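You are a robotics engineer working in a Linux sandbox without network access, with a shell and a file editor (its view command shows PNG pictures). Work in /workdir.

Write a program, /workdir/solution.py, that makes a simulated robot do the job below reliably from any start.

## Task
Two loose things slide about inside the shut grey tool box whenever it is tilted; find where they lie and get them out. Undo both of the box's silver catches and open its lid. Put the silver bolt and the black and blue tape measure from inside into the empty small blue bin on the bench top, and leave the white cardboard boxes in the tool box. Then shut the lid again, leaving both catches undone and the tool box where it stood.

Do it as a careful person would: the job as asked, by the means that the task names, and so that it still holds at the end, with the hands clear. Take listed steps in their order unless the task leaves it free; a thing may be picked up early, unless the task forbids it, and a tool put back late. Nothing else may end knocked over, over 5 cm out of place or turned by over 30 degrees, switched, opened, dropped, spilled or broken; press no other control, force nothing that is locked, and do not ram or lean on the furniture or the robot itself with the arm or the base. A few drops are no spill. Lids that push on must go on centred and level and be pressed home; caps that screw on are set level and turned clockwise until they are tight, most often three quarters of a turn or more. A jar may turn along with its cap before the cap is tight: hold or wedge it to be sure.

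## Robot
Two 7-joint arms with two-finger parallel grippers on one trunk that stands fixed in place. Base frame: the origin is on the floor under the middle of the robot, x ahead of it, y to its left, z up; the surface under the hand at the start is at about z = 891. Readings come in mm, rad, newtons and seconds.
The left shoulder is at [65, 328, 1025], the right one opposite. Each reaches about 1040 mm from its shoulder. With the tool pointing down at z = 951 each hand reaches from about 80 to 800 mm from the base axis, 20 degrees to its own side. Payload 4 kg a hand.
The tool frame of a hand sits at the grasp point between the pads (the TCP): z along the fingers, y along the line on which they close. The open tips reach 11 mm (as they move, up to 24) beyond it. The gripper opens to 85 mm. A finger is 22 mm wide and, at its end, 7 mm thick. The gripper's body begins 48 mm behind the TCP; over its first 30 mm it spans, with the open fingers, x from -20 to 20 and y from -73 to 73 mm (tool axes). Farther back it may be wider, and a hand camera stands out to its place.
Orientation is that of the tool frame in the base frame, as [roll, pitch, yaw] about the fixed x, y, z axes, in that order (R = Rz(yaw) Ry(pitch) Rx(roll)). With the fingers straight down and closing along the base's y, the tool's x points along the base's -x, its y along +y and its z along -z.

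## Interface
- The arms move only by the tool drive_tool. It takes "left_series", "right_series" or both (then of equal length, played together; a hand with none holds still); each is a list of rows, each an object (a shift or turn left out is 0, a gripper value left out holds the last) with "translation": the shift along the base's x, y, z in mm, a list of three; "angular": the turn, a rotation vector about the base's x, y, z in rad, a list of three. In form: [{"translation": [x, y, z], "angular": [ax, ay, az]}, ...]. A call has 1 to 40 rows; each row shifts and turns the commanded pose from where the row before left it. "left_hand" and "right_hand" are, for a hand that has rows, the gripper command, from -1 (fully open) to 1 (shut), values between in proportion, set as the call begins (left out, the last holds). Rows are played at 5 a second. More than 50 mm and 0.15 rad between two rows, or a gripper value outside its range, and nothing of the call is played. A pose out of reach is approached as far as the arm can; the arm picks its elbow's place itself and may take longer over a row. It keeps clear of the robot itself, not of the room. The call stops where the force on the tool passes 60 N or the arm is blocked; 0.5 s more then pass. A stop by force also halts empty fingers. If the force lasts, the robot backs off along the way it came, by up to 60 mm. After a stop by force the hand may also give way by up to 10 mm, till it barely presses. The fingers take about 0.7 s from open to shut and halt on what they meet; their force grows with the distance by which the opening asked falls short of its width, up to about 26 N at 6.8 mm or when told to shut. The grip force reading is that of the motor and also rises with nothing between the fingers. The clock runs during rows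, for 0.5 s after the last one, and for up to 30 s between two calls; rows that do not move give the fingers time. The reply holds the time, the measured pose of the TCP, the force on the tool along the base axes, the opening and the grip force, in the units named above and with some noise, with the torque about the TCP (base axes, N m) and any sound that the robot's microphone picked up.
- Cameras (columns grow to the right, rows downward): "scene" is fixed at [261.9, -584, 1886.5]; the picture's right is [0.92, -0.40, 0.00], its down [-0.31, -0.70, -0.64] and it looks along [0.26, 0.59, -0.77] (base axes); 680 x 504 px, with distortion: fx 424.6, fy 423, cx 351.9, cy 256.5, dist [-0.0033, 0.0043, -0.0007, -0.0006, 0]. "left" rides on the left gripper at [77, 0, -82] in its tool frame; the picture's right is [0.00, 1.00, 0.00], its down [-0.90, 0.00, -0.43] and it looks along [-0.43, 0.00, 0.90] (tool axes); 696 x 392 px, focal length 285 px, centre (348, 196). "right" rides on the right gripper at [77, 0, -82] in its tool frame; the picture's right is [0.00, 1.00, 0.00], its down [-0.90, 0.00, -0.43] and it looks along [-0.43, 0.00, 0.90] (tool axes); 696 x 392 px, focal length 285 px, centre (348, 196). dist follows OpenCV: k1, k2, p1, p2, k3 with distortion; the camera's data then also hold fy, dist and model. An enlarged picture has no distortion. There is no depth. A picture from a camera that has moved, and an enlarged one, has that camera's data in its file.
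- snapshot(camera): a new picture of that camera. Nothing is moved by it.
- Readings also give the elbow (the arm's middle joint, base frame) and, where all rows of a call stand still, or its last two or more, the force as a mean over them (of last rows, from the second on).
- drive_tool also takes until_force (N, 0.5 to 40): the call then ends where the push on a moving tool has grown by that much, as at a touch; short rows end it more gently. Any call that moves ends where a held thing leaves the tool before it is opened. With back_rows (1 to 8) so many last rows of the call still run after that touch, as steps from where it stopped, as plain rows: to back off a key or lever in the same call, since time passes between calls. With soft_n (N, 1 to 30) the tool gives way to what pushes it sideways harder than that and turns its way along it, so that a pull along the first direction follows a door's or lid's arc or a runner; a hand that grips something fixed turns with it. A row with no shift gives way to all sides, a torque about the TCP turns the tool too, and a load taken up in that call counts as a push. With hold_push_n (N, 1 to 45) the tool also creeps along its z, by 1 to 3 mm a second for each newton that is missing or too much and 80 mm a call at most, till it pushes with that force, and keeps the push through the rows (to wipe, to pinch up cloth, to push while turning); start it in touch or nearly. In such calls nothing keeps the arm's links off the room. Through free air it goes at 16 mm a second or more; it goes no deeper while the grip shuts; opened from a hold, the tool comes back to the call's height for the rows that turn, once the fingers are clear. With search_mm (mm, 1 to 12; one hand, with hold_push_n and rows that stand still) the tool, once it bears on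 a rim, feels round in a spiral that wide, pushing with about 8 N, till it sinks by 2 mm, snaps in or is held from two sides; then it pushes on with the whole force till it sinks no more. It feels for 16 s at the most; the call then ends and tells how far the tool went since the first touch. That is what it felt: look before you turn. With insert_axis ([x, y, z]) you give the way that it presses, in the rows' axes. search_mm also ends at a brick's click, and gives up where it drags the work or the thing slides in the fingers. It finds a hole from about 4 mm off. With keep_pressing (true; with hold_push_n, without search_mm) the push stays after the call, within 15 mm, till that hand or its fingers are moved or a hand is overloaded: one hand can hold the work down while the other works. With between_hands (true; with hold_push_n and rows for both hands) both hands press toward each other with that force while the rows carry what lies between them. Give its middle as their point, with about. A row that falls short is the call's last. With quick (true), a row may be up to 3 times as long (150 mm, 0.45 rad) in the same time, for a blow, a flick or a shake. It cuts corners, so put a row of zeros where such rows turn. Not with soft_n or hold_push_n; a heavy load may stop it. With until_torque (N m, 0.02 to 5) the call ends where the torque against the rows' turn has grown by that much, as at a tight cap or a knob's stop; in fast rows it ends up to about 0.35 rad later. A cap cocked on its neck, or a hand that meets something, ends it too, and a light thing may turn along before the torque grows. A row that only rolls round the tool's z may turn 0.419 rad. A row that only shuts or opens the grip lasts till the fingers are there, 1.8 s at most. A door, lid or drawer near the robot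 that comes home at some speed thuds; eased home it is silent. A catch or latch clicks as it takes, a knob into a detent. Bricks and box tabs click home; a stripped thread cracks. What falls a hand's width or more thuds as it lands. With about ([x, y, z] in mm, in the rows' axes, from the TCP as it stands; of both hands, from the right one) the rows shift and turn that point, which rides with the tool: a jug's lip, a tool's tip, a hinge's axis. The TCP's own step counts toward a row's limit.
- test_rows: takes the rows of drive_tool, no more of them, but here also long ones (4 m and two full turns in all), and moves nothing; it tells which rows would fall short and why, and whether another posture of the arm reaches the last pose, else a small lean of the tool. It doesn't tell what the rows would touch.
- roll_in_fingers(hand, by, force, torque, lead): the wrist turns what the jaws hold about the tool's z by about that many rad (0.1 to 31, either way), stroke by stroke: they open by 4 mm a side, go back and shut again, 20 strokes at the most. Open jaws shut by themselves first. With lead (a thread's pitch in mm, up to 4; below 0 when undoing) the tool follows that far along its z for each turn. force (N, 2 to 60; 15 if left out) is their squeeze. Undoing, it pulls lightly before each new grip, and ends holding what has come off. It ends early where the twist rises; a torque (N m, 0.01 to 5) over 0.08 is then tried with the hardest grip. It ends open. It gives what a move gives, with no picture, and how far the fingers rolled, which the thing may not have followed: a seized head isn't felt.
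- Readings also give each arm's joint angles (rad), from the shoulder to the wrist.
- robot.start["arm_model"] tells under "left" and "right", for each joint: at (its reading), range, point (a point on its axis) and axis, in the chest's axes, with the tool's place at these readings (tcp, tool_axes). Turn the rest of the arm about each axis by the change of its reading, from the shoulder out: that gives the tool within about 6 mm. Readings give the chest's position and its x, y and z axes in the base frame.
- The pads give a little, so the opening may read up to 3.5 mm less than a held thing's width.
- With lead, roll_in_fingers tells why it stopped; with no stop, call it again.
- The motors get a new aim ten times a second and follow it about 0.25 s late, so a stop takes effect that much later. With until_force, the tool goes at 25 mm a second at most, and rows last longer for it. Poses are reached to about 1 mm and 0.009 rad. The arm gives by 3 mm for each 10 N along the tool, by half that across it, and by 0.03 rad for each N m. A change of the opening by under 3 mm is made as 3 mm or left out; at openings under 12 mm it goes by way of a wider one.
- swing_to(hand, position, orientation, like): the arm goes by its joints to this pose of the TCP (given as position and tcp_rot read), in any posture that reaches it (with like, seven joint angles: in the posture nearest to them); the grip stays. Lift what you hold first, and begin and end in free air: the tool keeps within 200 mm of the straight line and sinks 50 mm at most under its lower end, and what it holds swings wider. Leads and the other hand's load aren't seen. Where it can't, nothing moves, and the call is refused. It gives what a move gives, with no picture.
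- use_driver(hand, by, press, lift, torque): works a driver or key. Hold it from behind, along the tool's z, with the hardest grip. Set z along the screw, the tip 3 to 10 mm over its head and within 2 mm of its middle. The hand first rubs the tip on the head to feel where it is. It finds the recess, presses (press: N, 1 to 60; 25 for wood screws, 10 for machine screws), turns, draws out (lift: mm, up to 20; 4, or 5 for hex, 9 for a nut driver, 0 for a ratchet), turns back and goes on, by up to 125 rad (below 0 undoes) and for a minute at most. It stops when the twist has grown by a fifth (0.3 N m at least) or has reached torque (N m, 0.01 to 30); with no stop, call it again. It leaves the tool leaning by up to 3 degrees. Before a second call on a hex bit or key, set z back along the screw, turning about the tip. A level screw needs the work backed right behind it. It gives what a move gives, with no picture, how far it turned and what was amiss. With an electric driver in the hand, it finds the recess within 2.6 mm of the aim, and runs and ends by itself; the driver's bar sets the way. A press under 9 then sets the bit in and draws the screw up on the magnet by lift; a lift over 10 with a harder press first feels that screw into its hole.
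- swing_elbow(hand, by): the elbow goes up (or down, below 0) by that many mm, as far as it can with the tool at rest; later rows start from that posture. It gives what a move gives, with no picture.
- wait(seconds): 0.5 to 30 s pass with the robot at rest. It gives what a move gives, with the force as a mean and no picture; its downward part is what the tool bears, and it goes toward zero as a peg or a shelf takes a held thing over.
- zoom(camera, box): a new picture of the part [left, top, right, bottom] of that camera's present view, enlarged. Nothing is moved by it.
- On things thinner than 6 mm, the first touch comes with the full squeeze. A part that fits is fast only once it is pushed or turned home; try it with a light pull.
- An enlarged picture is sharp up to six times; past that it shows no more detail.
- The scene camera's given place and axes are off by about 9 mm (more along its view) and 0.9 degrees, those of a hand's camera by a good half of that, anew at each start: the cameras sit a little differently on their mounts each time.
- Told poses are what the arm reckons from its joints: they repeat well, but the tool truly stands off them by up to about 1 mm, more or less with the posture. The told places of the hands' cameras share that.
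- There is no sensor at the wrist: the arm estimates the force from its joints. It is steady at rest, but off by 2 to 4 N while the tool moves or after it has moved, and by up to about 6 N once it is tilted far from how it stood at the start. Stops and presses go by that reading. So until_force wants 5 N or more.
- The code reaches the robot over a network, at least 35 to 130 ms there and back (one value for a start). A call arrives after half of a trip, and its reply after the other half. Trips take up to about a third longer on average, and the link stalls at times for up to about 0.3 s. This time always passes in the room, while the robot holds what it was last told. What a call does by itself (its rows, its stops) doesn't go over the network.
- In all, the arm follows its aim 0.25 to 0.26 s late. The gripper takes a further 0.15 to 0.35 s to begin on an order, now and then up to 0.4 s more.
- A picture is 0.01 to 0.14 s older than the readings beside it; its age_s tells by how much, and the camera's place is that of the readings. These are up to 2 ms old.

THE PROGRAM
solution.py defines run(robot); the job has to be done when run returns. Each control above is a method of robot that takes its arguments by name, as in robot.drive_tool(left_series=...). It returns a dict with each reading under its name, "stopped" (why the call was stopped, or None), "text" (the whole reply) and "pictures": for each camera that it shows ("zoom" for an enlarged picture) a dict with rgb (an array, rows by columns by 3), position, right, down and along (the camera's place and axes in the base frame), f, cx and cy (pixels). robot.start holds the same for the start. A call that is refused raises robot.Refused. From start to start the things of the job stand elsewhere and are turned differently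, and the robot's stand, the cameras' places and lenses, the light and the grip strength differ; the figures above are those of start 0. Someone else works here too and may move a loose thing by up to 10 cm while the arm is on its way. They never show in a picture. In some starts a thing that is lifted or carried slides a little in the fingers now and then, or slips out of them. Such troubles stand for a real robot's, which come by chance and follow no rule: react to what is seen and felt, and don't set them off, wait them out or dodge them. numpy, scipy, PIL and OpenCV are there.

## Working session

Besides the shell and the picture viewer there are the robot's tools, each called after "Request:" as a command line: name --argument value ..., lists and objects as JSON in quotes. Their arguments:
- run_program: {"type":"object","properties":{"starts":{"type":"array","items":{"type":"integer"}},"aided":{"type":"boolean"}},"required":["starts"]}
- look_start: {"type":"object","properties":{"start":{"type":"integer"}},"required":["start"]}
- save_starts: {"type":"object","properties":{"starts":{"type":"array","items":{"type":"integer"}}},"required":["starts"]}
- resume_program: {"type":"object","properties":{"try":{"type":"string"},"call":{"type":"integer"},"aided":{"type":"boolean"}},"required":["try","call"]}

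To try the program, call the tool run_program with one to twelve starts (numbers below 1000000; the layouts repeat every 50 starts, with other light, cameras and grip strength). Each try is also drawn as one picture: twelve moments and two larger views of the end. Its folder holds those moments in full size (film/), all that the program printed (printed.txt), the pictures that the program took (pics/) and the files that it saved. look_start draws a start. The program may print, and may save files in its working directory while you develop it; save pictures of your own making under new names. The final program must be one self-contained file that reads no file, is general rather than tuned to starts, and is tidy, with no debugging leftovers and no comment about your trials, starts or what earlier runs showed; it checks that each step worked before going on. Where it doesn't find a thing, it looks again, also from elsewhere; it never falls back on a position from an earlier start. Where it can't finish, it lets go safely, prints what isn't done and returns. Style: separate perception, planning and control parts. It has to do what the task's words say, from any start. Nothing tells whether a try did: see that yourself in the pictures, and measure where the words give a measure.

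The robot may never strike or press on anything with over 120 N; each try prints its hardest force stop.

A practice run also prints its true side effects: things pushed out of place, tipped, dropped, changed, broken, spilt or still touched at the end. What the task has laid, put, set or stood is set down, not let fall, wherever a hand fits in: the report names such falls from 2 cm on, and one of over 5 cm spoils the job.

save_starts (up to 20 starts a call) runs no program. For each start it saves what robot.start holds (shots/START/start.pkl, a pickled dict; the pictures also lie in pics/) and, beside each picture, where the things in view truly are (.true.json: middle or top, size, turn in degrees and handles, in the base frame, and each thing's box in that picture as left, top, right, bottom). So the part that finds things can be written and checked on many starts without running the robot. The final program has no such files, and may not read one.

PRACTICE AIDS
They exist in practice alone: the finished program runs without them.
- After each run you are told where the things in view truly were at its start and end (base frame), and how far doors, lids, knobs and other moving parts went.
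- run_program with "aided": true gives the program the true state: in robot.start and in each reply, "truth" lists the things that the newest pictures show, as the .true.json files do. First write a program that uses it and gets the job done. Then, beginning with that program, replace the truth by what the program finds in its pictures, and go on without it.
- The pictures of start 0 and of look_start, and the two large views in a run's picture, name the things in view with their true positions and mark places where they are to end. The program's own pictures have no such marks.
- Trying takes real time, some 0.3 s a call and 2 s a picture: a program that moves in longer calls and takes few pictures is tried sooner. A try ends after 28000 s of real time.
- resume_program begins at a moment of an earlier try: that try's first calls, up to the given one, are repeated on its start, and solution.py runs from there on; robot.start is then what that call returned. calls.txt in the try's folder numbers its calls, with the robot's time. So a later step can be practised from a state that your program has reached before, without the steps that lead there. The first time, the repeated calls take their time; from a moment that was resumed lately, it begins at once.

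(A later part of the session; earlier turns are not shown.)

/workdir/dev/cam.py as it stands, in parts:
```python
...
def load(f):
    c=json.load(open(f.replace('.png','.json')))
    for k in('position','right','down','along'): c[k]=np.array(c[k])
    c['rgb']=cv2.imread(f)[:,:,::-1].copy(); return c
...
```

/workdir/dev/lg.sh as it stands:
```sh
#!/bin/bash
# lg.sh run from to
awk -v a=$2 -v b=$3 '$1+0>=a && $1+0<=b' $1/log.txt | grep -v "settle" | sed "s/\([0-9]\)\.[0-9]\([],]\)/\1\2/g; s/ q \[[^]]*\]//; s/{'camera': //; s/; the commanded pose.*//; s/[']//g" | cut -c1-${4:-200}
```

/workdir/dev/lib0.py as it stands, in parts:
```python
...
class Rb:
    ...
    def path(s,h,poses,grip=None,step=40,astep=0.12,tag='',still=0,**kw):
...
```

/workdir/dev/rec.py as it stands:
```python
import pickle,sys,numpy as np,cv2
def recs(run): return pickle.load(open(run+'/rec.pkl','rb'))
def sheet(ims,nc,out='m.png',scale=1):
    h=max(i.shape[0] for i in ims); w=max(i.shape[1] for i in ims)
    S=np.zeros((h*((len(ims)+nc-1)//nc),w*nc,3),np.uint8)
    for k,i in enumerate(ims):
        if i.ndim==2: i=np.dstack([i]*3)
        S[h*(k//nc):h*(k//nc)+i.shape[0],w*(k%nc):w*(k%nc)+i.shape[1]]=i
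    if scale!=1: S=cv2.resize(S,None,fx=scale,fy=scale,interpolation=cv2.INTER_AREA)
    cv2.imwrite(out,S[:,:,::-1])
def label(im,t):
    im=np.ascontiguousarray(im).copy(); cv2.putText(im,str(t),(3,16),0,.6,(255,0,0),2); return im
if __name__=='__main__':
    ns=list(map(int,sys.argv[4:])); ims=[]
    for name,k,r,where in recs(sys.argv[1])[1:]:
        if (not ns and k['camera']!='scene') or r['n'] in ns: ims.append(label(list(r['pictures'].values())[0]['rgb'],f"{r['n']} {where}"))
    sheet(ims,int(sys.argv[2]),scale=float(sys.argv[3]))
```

Request:
run_program --starts '[1,2,5,6,8,16,29,36,37,27]' --aided true

```text
start 1: the program ran to its end; ended at 253 s after 145 calls; force stops 0; side effects: none; picture: runs/011_start1/film.png
truly, at the start (base frame, mm): left tool box catch middle [534.0, 310.0, 1009.0], turned to 0.0 degrees (shut 0.0, open 80.0); right tool box catch middle [534.0, 90.0, 1009.0], turned to 0.0 degrees (shut 0.0, open 80.0); tool box lid middle [648.0, 200.0, 1057.0], turned to -0.0 degrees (shut 0.0, open 105.0); small storage bin middle [470.0, -388.0, 966.0], turned 10.0 degrees; tool box middle [653.0, 200.0, 954.0], turned -90.0 degrees
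truly, at the end (base frame, mm): left tool box catch middle [516.0, 310.0, 979.0], turned to 80.0 degrees (shut 0.0, open 80.0); right tool box catch middle [516.0, 90.0, 979.0], turned to 80.0 degrees (shut 0.0, open 80.0); tool box lid middle [644.0, 200.0, 1057.0], turned to -0.0 degrees (shut 0.0, open 105.0); bolt middle [472.0, -403.0, 904.0], turned -82.0 degrees; small storage bin middle [470.0, -388.0, 966.0], turned 10.0 degrees; tape measure middle [462.0, -334.0, 928.0], turned 101.0 degrees; tool box middle [650.0, 200.0, 954.0], turned -90.0 degrees
truly, parts that move: left tool box catch turns from 0 (shut) to 80 (open) degrees: 0 at the start, 0 to 80 on the way, 80 at the end; right tool box catch turns from 0 (shut) to 80 (open) degrees: 0 at the start, 0 to 80 on the way, 80 at the end; tool box lid turns from 0 (shut) to 105 (open) degrees: -0 at the start, -0 to 105 on the way, -0 at the end

start 2: the program ran to its end; ended at 222 s after 139 calls; force stops 0; side effects: none; picture: runs/011_start2/film.png
truly, at the start (base frame, mm): left tool box catch middle [434.0, 310.0, 1009.0], turned to 0.0 degrees (shut 0.0, open 80.0); right tool box catch middle [434.0, 90.0, 1009.0], turned to 0.0 degrees (shut 0.0, open 80.0); tool box lid middle [548.0, 200.0, 1057.0], turned to -0.0 degrees (shut 0.0, open 105.0); small storage bin middle [345.0, -317.0, 966.0], turned 168.0 degrees; tool box middle [553.0, 200.0, 954.0], turned -90.0 degrees
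truly, at the end (base frame, mm): left tool box catch middle [419.0, 310.0, 979.0], turned to 80.0 degrees (shut 0.0, open 80.0); right tool box catch middle [419.0, 90.0, 979.0], turned to 80.0 degrees (shut 0.0, open 80.0); tool box lid middle [547.0, 200.0, 1057.0], turned to -0.0 degrees (shut 0.0, open 105.0); small storage bin middle [345.0, -317.0, 966.0], turned 168.0 degrees; tape measure middle [335.0, -361.0, 928.0], turned 79.0 degrees; tool box middle [553.0, 200.0, 954.0], turned -90.0 degrees
truly, parts that move: left tool box catch turns from 0 (shut) to 80 (open) degrees: 0 at the start, 0 to 80 on the way, 80 at the end; right tool box catch turns from 0 (shut) to 80 (open) degrees: 0 at the start, 0 to 80 on the way, 80 at the end; tool box lid turns from 0 (shut) to 105 (open) degrees: -0 at the start, -0 to 105 on the way, -0 at the end

start 5: the program ran to its end; ended at 204 s after 121 calls; force stops 0; side effects: none; picture: runs/011_start5/film.png
truly, at the start (base frame, mm): left tool box catch middle [484.0, 360.0, 1009.0], turned to 0.0 degrees (shut 0.0, open 80.0); right tool box catch middle [484.0, 140.0, 1009.0], turned to 0.0 degrees (shut 0.0, open 80.0); tool box lid middle [598.0, 250.0, 1057.0], turned to -0.0 degrees (shut 0.0, open 105.0); small storage bin middle [379.0, -175.0, 966.0], turned 0.0 degrees
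truly, at the end (base frame, mm): left tool box catch middle [469.0, 360.0, 979.0], turned to 80.0 degrees (shut 0.0, open 80.0); right tool box catch middle [469.0, 140.0, 979.0], turned to 80.0 degrees (shut 0.0, open 80.0); tool box lid middle [598.0, 250.0, 1057.0], turned to -0.0 degrees (shut 0.0, open 105.0); small storage bin middle [379.0, -175.0, 966.0], turned 0.0 degrees; tape measure middle [378.0, -218.0, 928.0], turned 70.0 degrees; tool box middle [604.0, 250.0, 954.0], turned -90.0 degrees
truly, parts that move: left tool box catch turns from 0 (shut) to 80 (open) degrees: 0 at the start, 0 to 80 on the way, 80 at the end; right tool box catch turns from 0 (shut) to 80 (open) degrees: 0 at the start, 0 to 80 on the way, 80 at the end; tool box lid turns from 0 (shut) to 105 (open) degrees: -0 at the start, -0 to 105 on the way, -0 at the end

start 6: the program ran to its end; ended at 229 s after 129 calls; force stops 0; side effects: none; picture: runs/011_start6/film.png
truly, at the start (base frame, mm): left tool box catch middle [534.0, 260.0, 1009.0], turned to 0.0 degrees (shut 0.0, open 80.0); right tool box catch middle [534.0, 40.0, 1009.0], turned to 0.0 degrees (shut 0.0, open 80.0); tool box lid middle [648.0, 150.0, 1057.0], turned to -0.0 degrees (shut 0.0, open 105.0); small storage bin middle [478.0, -420.0, 966.0], turned 6.0 degrees; tool box middle [653.0, 150.0, 954.0], turned -90.0 degrees
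truly, at the end (base frame, mm): left tool box catch middle [518.0, 259.0, 979.0], turned to 80.0 degrees (shut 0.0, open 80.0); right tool box catch middle [519.0, 39.0, 979.0], turned to 80.0 degrees (shut 0.0, open 80.0); tool box lid middle [647.0, 150.0, 1057.0], turned to -0.0 degrees (shut 0.0, open 105.0); bolt middle [486.0, -466.0, 904.0], turned -105.0 degrees; small storage bin middle [478.0, -420.0, 966.0], turned 6.0 degrees; tape measure middle [473.0, -376.0, 928.0], turned -84.0 degrees; tool box middle [653.0, 150.0, 954.0], turned -90.0 degrees
truly, parts that move: left tool box catch turns from 0 (shut) to 80 (open) degrees: 0 at the start, 0 to 80 on the way, 80 at the end; right tool box catch turns from 0 (shut) to 80 (open) degrees: 0 at the start, 0 to 80 on the way, 80 at the end; tool box lid turns from 0 (shut) to 105 (open) degrees: -0 at the start, -0 to 105 on the way, -0 at the end

start 8: the program ran to its end; ended at 239 s after 130 calls; force stops 0; side effects: none; picture: runs/011_start8/film.png
truly, at the start (base frame, mm): left tool box catch middle [484.0, 260.0, 1009.0], turned to 0.0 degrees (shut 0.0, open 80.0); right tool box catch middle [484.0, 40.0, 1009.0], turned to 0.0 degrees (shut 0.0, open 80.0); tool box lid middle [598.0, 150.0, 1057.0], turned to -0.0 degrees (shut 0.0, open 105.0); small storage bin middle [434.0, -463.0, 966.0], turned 6.0 degrees; tool box middle [603.0, 150.0, 954.0], turned -90.0 degrees
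truly, at the end (base frame, mm): left tool box catch middle [469.0, 260.0, 979.0], turned to 79.6 degrees (shut 0.0, open 80.0); right tool box catch middle [469.0, 40.0, 979.0], turned to 80.0 degrees (shut 0.0, open 80.0); tool box lid middle [597.0, 150.0, 1057.0], turned to -0.0 degrees (shut 0.0, open 105.0); bolt middle [432.0, -420.0, 904.0], turned 75.0 degrees; small storage bin middle [434.0, -463.0, 966.0], turned 6.0 degrees; tape measure middle [440.0, -507.0, 928.0], turned 96.0 degrees; tool box middle [603.0, 150.0, 954.0], turned -90.0 degrees
truly, parts that move: left tool box catch turns from 0 (shut) to 80 (open) degrees: 0 at the start, 0 to 79.6 on the way, 79.6 at the end; right tool box catch turns from 0 (shut) to 80 (open) degrees: 0 at the start, 0 to 80 on the way, 80 at the end; tool box lid turns from 0 (shut) to 105 (open) degrees: -0 at the start, -0 to 105 on the way, -0 at the end

start 16: the program ran to its end; ended at 249 s after 145 calls; force stops 0; side effects: none; picture: runs/011_start16/film.png
truly, at the start (base frame, mm): left tool box catch middle [534.0, 360.0, 1009.0], turned to 0.0 degrees (shut 0.0, open 80.0); right tool box catch middle [534.0, 140.0, 1009.0], turned to 0.0 degrees (shut 0.0, open 80.0); tool box lid middle [648.0, 250.0, 1057.0], turned to -0.0 degrees (shut 0.0, open 105.0); small storage bin middle [449.0, -365.0, 966.0], turned -168.0 degrees; tool box middle [653.0, 250.0, 954.0], turned -90.0 degrees
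truly, at the end (base frame, mm): left tool box catch middle [520.0, 361.0, 979.0], turned to 80.0 degrees (shut 0.0, open 80.0); right tool box catch middle [519.0, 141.0, 979.0], turned to 80.0 degrees (shut 0.0, open 80.0); tool box lid middle [648.0, 251.0, 1057.0], turned to -0.0 degrees (shut 0.0, open 105.0); small storage bin middle [449.0, -365.0, 966.0], turned -168.0 degrees; tape measure middle [466.0, -425.0, 928.0], turned -78.0 degrees; tool box middle [653.0, 251.0, 954.0], turned -90.0 degrees
truly, parts that move: left tool box catch turns from 0 (shut) to 80 (open) degrees: 0 at the start, 0 to 80 on the way, 80 at the end; right tool box catch turns from 0 (shut) to 80 (open) degrees: 0 at the start, 0 to 80 on the way, 80 at the end; tool box lid turns from 0 (shut) to 105 (open) degrees: -0 at the start, -0 to 105 on the way, -0 at the end

start 29: the program ran to its end; ended at 296 s after 169 calls; force stops 0; side effects: none; picture: runs/011_start29/film.png
truly, at the start (base frame, mm): left tool box catch middle [534.0, 310.0, 1009.0], turned to 0.0 degrees (shut 0.0, open 80.0); right tool box catch middle [534.0, 90.0, 1009.0], turned to 0.0 degrees (shut 0.0, open 80.0); tool box lid middle [648.0, 200.0, 1057.0], turned to -0.0 degrees (shut 0.0, open 105.0); small storage bin middle [474.0, -432.0, 966.0], turned -175.0 degrees; tool box middle [653.0, 200.0, 954.0], turned -90.0 degrees
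truly, at the end (base frame, mm): left tool box catch middle [518.0, 312.0, 979.0], turned to 80.0 degrees (shut 0.0, open 80.0); right tool box catch middle [517.0, 92.0, 979.0], turned to 80.0 degrees (shut 0.0, open 80.0); tool box lid middle [646.0, 201.0, 1057.0], turned to -0.0 degrees (shut 0.0, open 105.0); small storage bin middle [475.0, -432.0, 966.0], turned -175.0 degrees; tape measure middle [479.0, -477.0, 928.0], turned -105.0 degrees; tool box middle [652.0, 201.0, 954.0], turned -90.0 degrees
truly, parts that move: left tool box catch turns from 0 (shut) to 80 (open) degrees: 0 at the start, 0 to 80 on the way, 80 at the end; right tool box catch turns from 0 (shut) to 80 (open) degrees: 0 at the start, 0 to 80 on the way, 80 at the end; tool box lid turns from 0 (shut) to 105 (open) degrees: -0 at the start, -0 to 105 on the way, -0 at the end

start 36: the program ran to its end; ended at 194 s after 121 calls; force stops 0; side effects: none; picture: runs/011_start36/film.png
truly, at the start (base frame, mm): left tool box catch middle [484.0, 360.0, 1009.0], turned to 0.0 degrees (shut 0.0, open 80.0); right tool box catch middle [484.0, 140.0, 1009.0], turned to 0.0 degrees (shut 0.0, open 80.0); tool box lid middle [598.0, 250.0, 1057.0], turned to -0.0 degrees (shut 0.0, open 105.0); small storage bin middle [427.0, -126.0, 966.0], turned -8.0 degrees
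truly, at the end (base frame, mm): left tool box catch middle [469.0, 360.0, 979.0], turned to 80.0 degrees (shut 0.0, open 80.0); right tool box catch middle [469.0, 140.0, 979.0], turned to 80.0 degrees (shut 0.0, open 80.0); tool box lid middle [598.0, 250.0, 1057.0], turned to -0.0 degrees (shut 0.0, open 105.0); small storage bin middle [427.0, -126.0, 966.0], turned -8.0 degrees; tape measure middle [417.0, -176.0, 928.0], turned 62.0 degrees; tool box middle [603.0, 250.0, 954.0], turned -90.0 degrees
truly, parts that move: left tool box catch turns from 0 (shut) to 80 (open) degrees: 0 at the start, 0 to 80 on the way, 80 at the end; right tool box catch turns from 0 (shut) to 80 (open) degrees: 0 at the start, 0 to 80 on the way, 80 at the end; tool box lid turns from 0 (shut) to 105 (open) degrees: -0 at the start, -0 to 105 on the way, -0 at the end

start 37: the program ran to its end; ended at 236 s after 129 calls; force stops 0; side effects: none; picture: runs/011_start37/film.png
truly, at the start (base frame, mm): left tool box catch middle [434.0, 260.0, 1009.0], turned to 0.0 degrees (shut 0.0, open 80.0); right tool box catch middle [434.0, 40.0, 1009.0], turned to 0.0 degrees (shut 0.0, open 80.0); tool box lid middle [548.0, 150.0, 1057.0], turned to -0.0 degrees (shut 0.0, open 105.0); small storage bin middle [336.0, -434.0, 966.0], turned 171.0 degrees; tool box middle [553.0, 150.0, 954.0], turned -90.0 degrees
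truly, at the end (base frame, mm): left tool box catch middle [419.0, 262.0, 979.0], turned to 80.0 degrees (shut 0.0, open 80.0); right tool box catch middle [418.0, 42.0, 979.0], turned to 80.0 degrees (shut 0.0, open 80.0); tool box lid middle [547.0, 151.0, 1057.0], turned to -0.0 degrees (shut 0.0, open 105.0); bolt middle [348.0, -394.0, 904.0], turned 101.0 degrees; small storage bin middle [336.0, -434.0, 966.0], turned 171.0 degrees; tape measure middle [332.0, -484.0, 928.0], turned 81.0 degrees; tool box middle [553.0, 151.0, 954.0], turned -90.0 degrees
truly, parts that move: left tool box catch turns from 0 (shut) to 80 (open) degrees: 0 at the start, 0 to 80 on the way, 80 at the end; right tool box catch turns from 0 (shut) to 80 (open) degrees: 0 at the start, 0 to 80 on the way, 80 at the end; tool box lid turns from 0 (shut) to 105 (open) degrees: -0 at the start, -0 to 105 on the way, -0 at the end

start 27: the program ran to its end; ended at 202 s after 122 calls; force stops 0; side effects: none; picture: runs/011_start27/film.png
truly, at the start (base frame, mm): left tool box catch middle [123.0, 632.0, 1009.0], turned to 0.0 degrees (shut 0.0, open 80.0); right tool box catch middle [279.0, 477.0, 1009.0], turned to 0.0 degrees (shut 0.0, open 80.0); tool box lid middle [281.0, 635.0, 1057.0], turned to -0.0 degrees (shut 0.0, open 105.0); small storage bin middle [530.0, 126.0, 966.0], turned 37.0 degrees; tool box middle [285.0, 639.0, 954.0], turned -45.0 degrees
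truly, at the end (base frame, mm): left tool box catch middle [113.0, 619.0, 979.0], turned to 80.0 degrees (shut 0.0, open 80.0); right tool box catch middle [270.0, 465.0, 979.0], turned to 80.0 degrees (shut 0.0, open 80.0); tool box lid middle [282.0, 634.0, 1057.0], turned to -0.0 degrees (shut 0.0, open 105.0); bolt middle [505.0, 162.0, 904.0], turned 126.0 degrees; small storage bin middle [530.0, 126.0, 966.0], turned 36.0 degrees; tape measure middle [559.0, 91.0, 928.0], turned -74.0 degrees; tool box middle [286.0, 638.0, 954.0], turned -45.0 degrees
truly, parts that move: left tool box catch turns from 0 (shut) to 80 (open) degrees: 0 at the start, 0 to 80 on the way, 80 at the end; right tool box catch turns from 0 (shut) to 80 (open) degrees: 0 at the start, 0 to 80 on the way, 80 at the end; tool box lid turns from 0 (shut) to 105 (open) degrees: -0 at the start, -0 to 105 on the way, -0 at the end
```

```bash
cd /workdir && cat > dev/track.py <<'E'
import sys,pickle,numpy as np
for run in sys.argv[1:]:
    print('==',run); last={}
    for name,k,r,where in pickle.load(open(run+'/rec.pkl','rb')):
        for t in r.get('truth',[]):
            n=t['name']
            if n in('bolt','tape measure','small storage bin') or n.startswith('box of'):
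                c=np.array(t['centre'])
                if n not in last or np.abs(last[n]-c).max()>4:
                    if not n.startswith('box of') or n in last: print('  ',r.get('n'),n[:5],c.round().astype(int).tolist(),round(t.get('yaw',0)),end=';')
                    last[n]=c
    print()
E
python3 dev/track.py runs/011*; grep -l "left the tool" runs/011*/log.txt; grep -h "thud\|stopped\|click" runs/011*/log.txt | sed 's/.*q \[[^]]*\]//' | sort | uniq -c | sort -rn | cut -c1-220 | head -20
```

```text
== runs/011_start1
   None small [470, -388, 966] 10;   54 bolt [650, 150, 904] -90;   54 tape  [650, 242, 928] -90;   74 bolt [474, -404, 1073] -81;   77 bolt [472, -402, 907] -81;   97 tape  [434, 29, 1089] -90;   100 tape  [434, 29, 924] -90;   119 tape  [462, -336, 1096] 100;   122 tape  [463, -336, 932] 100;
== runs/011_start16
   None small [449, -365, 966] -168;   54 bolt [650, 200, 904] -90;   54 tape  [649, 292, 928] -90;   74 bolt [446, -353, 1073] -79;   77 bolt [444, -350, 907] -79;   97 tape  [435, 79, 1089] -90;   100 tape  [436, 79, 924] -90;   119 tape  [465, -423, 1099] -78;   122 tape  [465, -424, 932] -78;
== runs/011_start2
   None small [345, -317, 966] 168;   54 bolt [550, 150, 904] -90;   54 tape  [549, 242, 928] -90;   74 bolt [543, 149, 902] -92;   92 bolt [354, -276, 1069] -106;   95 bolt [352, -273, 902] -106;   115 tape  [336, -362, 1089] 79;   118 tape  [335, -360, 933] 78;   122 tape  [335, -361, 928] 79;
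== runs/011_start27
   None small [530, 126, 966] 37;   54 bolt [319, 602, 904] -45;   54 tape  [253, 666, 928] -45;   75 bolt [505, 162, 1068] 126;   78 bolt [505, 162, 904] 126;   98 tape  [559, 91, 1094] -74;   101 tape  [559, 91, 928] -74;
== runs/011_start29
   None small [474, -432, 966] -175;   54 bolt [650, 150, 904] -90;   54 tape  [650, 242, 928] -90;   74 bolt [434, 30, 1065] -91;   77 bolt [434, 30, 900] -91;   96 bolt [469, -384, 1069] 94;   99 bolt [470, -384, 904] 94;   121 tape  [433, 29, 1090] -90;   124 tape  [433, 29, 924] -90;   143 tape  [479, -476, 1093] -105;   146 tape  [479, -477, 928] -105;
== runs/011_start36
   None small [427, -126, 966] -8;   54 bolt [600, 200, 904] -90;   54 tape  [599, 291, 928] -90;   74 bolt [431, -82, 1068] -99;   77 bolt [431, -82, 904] -99;   97 tape  [417, -177, 1094] 61;   100 tape  [417, -176, 928] 62;
== runs/011_start37
   None small [336, -434, 966] 171;   54 bolt [550, 100, 904] -90;   54 tape  [549, 192, 928] -90;   76 bolt [346, -394, 1068] 101;   79 bolt [347, -394, 904] 101;   103 tape  [332, -484, 1088] 81;   106 tape  [332, -484, 929] 81;
== runs/011_start5
   None small [379, -175, 966] 0;   54 bolt [600, 200, 904] -90;   54 tape  [600, 292, 928] -90;   74 bolt [378, -131, 1069] -91;   77 bolt [378, -131, 904] -91;   97 tape  [378, -220, 1093] 70;   100 tape  [378, -219, 928] 70;
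== runs/011_start6
   None small [478, -420, 966] 6;   54 bolt [651, 100, 904] -90;   54 tape  [650, 192, 928] -90;   76 bolt [487, -465, 1072] -106;   79 bolt [486, -465, 907] -106;   103 tape  [473, -377, 1093] -84;   106 tape  [473, -377, 928] -84;
== runs/011_start8
   None small [434, -463, 966] 6;   54 bolt [600, 100, 904] -90;   54 tape  [599, 192, 928] -90;   77 bolt [433, -421, 1074] 75;   80 bolt [432, -421, 907] 75;   104 tape  [440, -507, 1093] 96;   107 tape  [440, -507, 928] 96;
runs/011_start2/log.txt
     10  ['heard: thud']
      1  ['stopped in row 5 (left hand): the held thing left the tool; the commanded pose is now the measured one']
      1  ["stopped in row 7 (right hand): the force on the tool changed by as much as was asked; the commanded pose now lies on the row's line, as far along as the tool got"]
      1  ["stopped in row 6 (right hand): the force on the tool changed by as much as was asked; the commanded pose now lies on the row's line, as far along as the tool got"]
      1  ["stopped in row 6 (left hand): the force on the tool changed by as much as was asked; the commanded pose now lies on the row's line, as far along as the tool got"]
```

```bash
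cd /workdir && python3 dev/rec.py runs/011_start29 5 0.55; nproc; python3 -c "import cv2,scipy,numpy;print(cv2.__version__,scipy.__version__,numpy.__version__)"
```

```text
2
4.12.0 1.16.1 2.3.5
```

View /workdir/m.png

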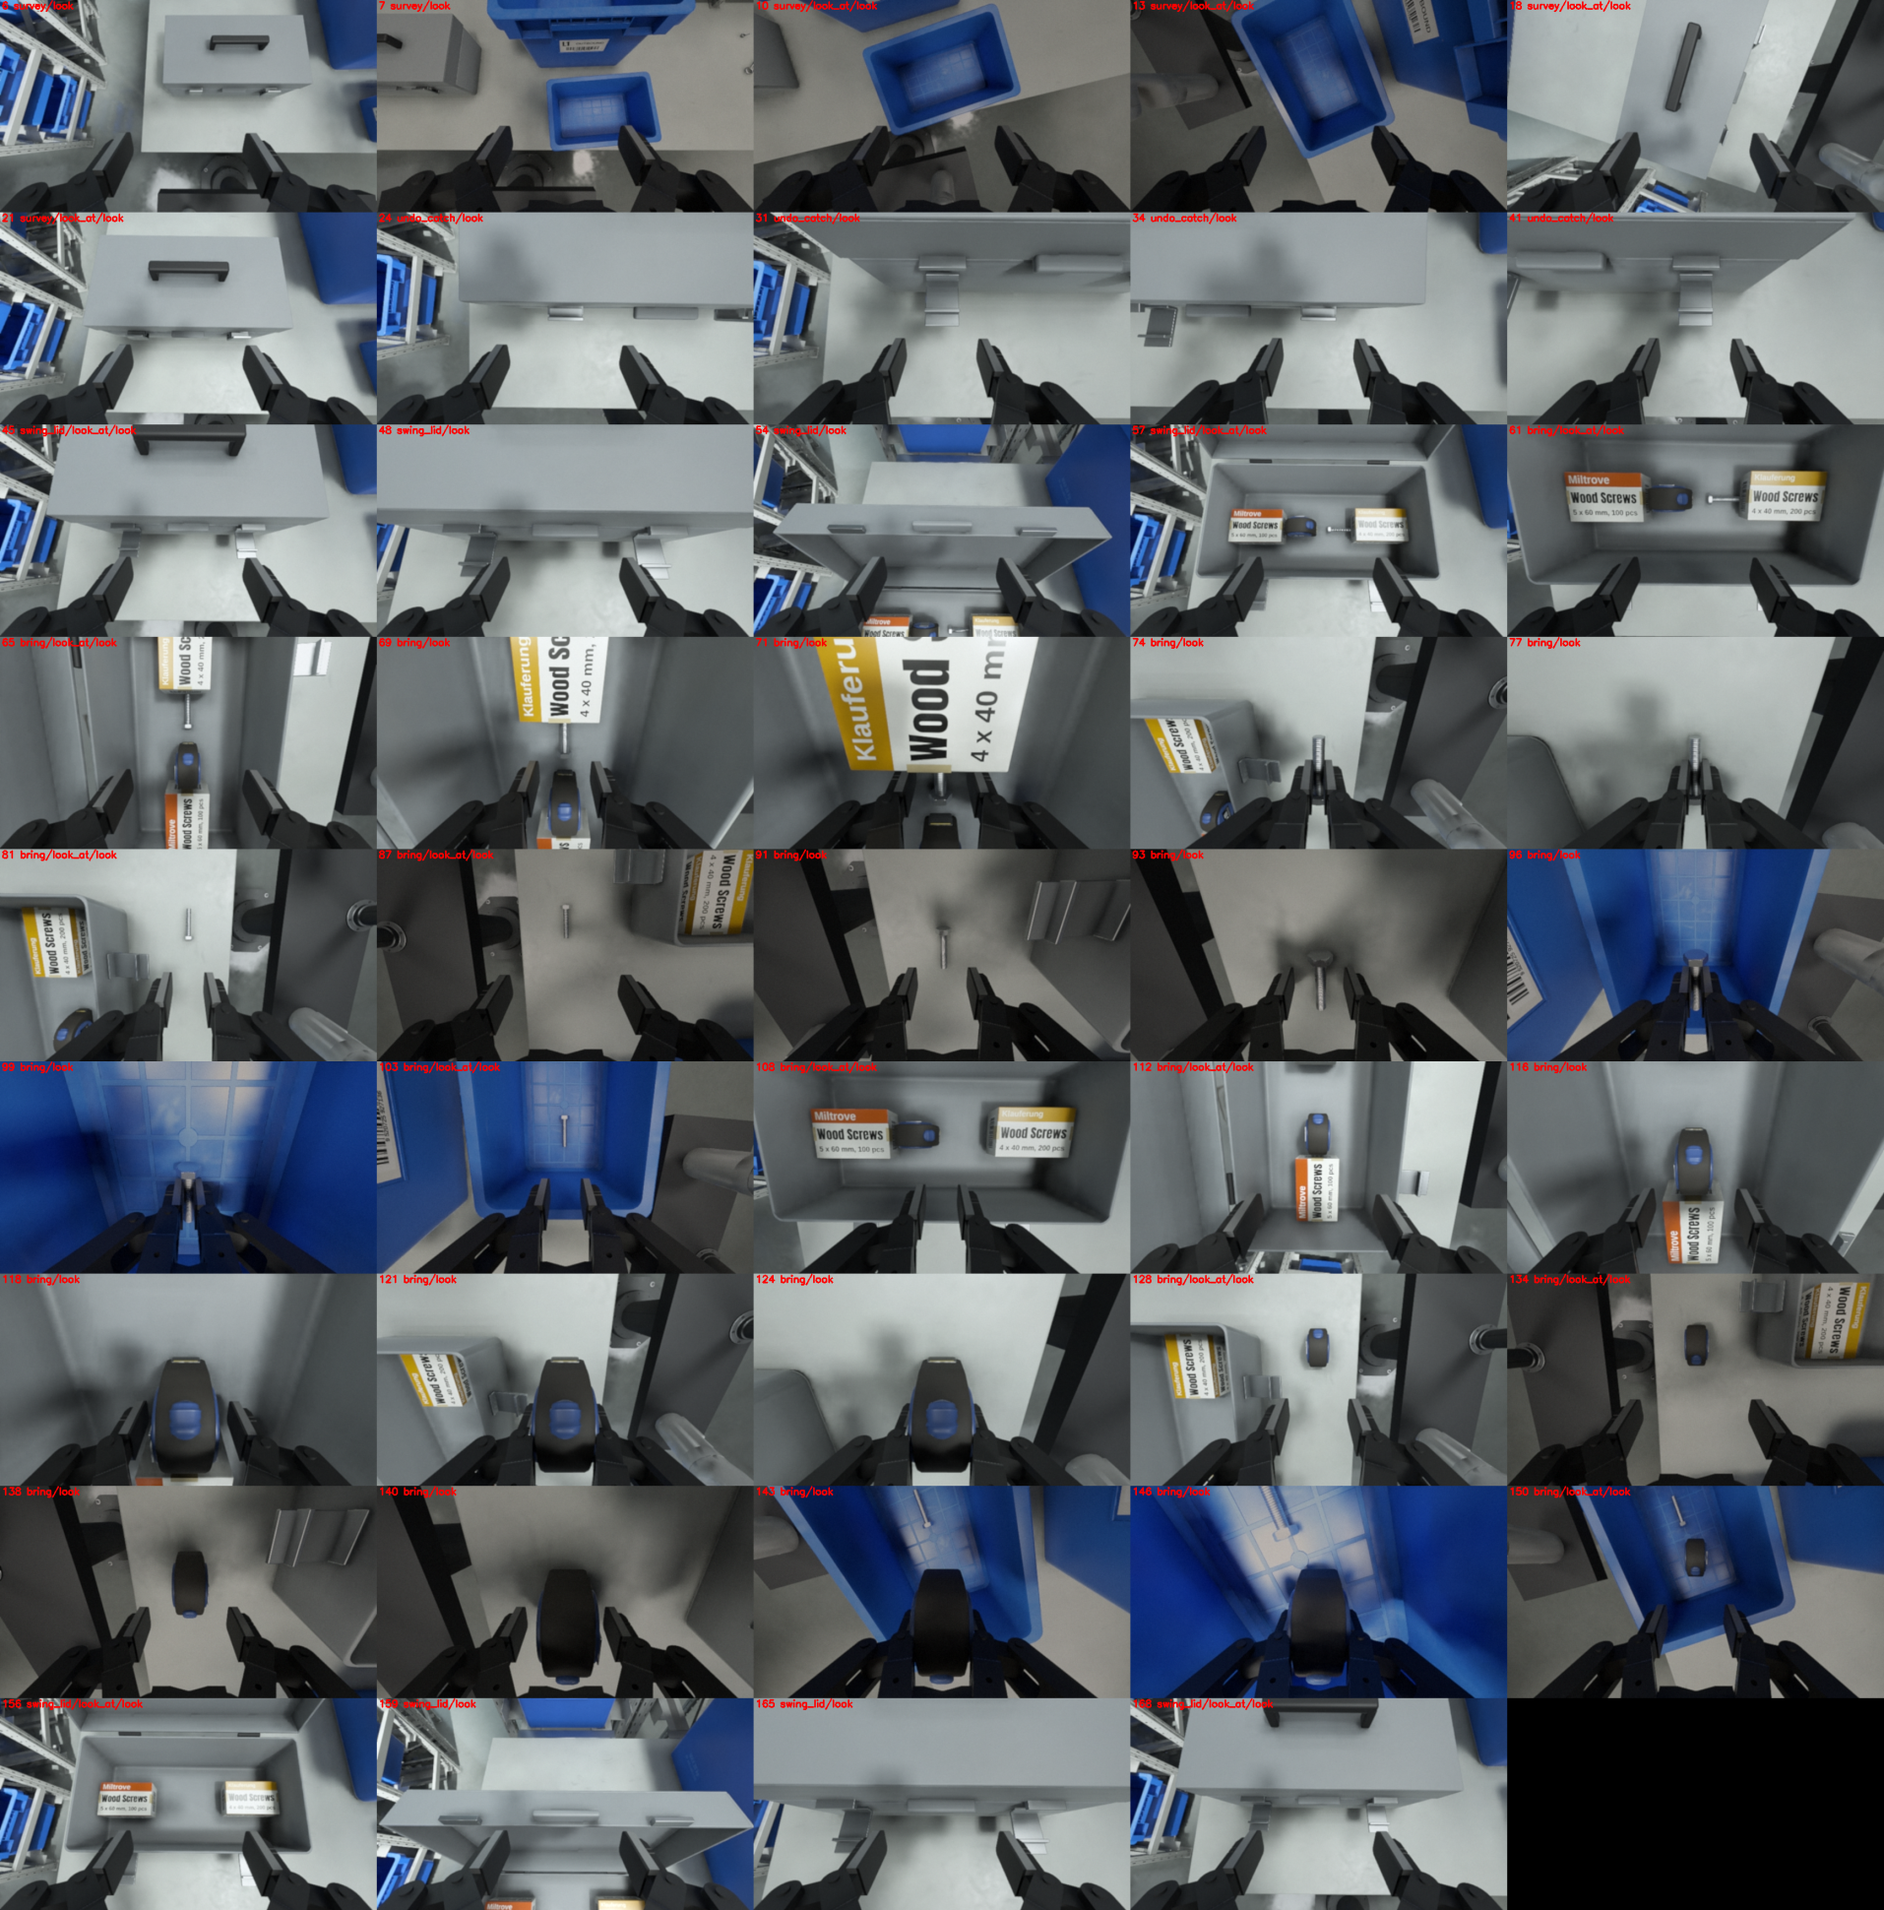

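```bash
cd /workdir && grep -h "thud" runs/011*/log.txt | cut -c1-110 | head -4; dev/lg.sh runs/011_start2 70 75 170; python3 - <<'E'
import sys; sys.path.insert(0,'dev')
from rec import *
ims=[]
for run,ns in (('011_start1',(6,21,45,57)),('011_start36',(6,21,45,57)),('011_start8',(7,10,24,54))):
    for name,k,r,w in recs('runs/'+run)[1:]:
        if r['n'] in ns: ims.append(label(list(r['pictures'].values())[0]['rgb'],f"{run} {r['n']}"))
sheet(ims,3)
print({k:v for k,v in list(r['pictures'].values())[0].items() if k!='rgb'})
E
```

```text
138 swing_lid/follow l t 248.1 [523.6, 200.3, 1039.2] F [-6.9, 3.0, 14.3] gap 69.9 19.1 q [-0.2, 0.1, -0.7, 2.
138 swing_lid/follow l t 242.9 [527.5, 251.8, 1042.3] F [-6.1, 2.9, 17.4] gap 69.4 23.2 q [-0.3, 0.1, -0.6, 2.
132 swing_lid/follow l t 217.0 [424.9, 200.6, 1035.6] F [5.6, 3.5, 5.9] gap 69.8 10.8 q [1.1, -0.2, 0.4, 2.3, 
115 swing_lid/follow l t 197.2 [198.4, 548.4, 1039.7] F [-3.5, -3.7, 14.4] gap 70.1 20.0 q [-0.1, -0.7, 0.5, 2
70 bring/follow l t 112.5 [549, 154, 920] F [0, -1, 0] gap 42.5 0.1 
71 bring/look left} [(bolt, [550, 150, 904], -90, 0), (small sto, [345, -317, 966], 168, 0), (tape meas, [549, 242, 928], -90, 1)]
72 bring/set_gap l t 114.3 [549, 154, 920] F [0, -1, 0] gap 9.8 23.5 
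73 bring/follow l t 116.0 [548, 154, 1054] F [-0, 0, 0] gap 0.0 13.6 [stopped in row 5 (left hand): the held thing left the tool
74 bring/look left} [(bolt, [543, 149, 902], -92, 60), (small sto, [345, -317, 966], 168, 0), (tape meas, [549, 242, 928], -90, 1)]
75 bring/look scene} [(bolt, [543, 149, 902], -92, 60), (small sto, [345, -317, 966], 168, 0), (tape meas, [549, 242, 928], -90, 1)]
{'position': array([ 250.1, -648.6, 1965.8]), 'right': array([ 0.9362, -0.3516,  0.    ]), 'down': array([-0.2872, -0.7649, -0.5765]), 'along': array([ 0.2027,  0.5397, -0.8171]), 'f': 397.0, 'cx': 351.9, 'cy': 256.5, 'fy': 395.5, 'dist': array([-0.0033,  0.0043, -0.0007, -0.0006,  0.    ]), 'model': 'radial', 'age_s': 0.033}
```

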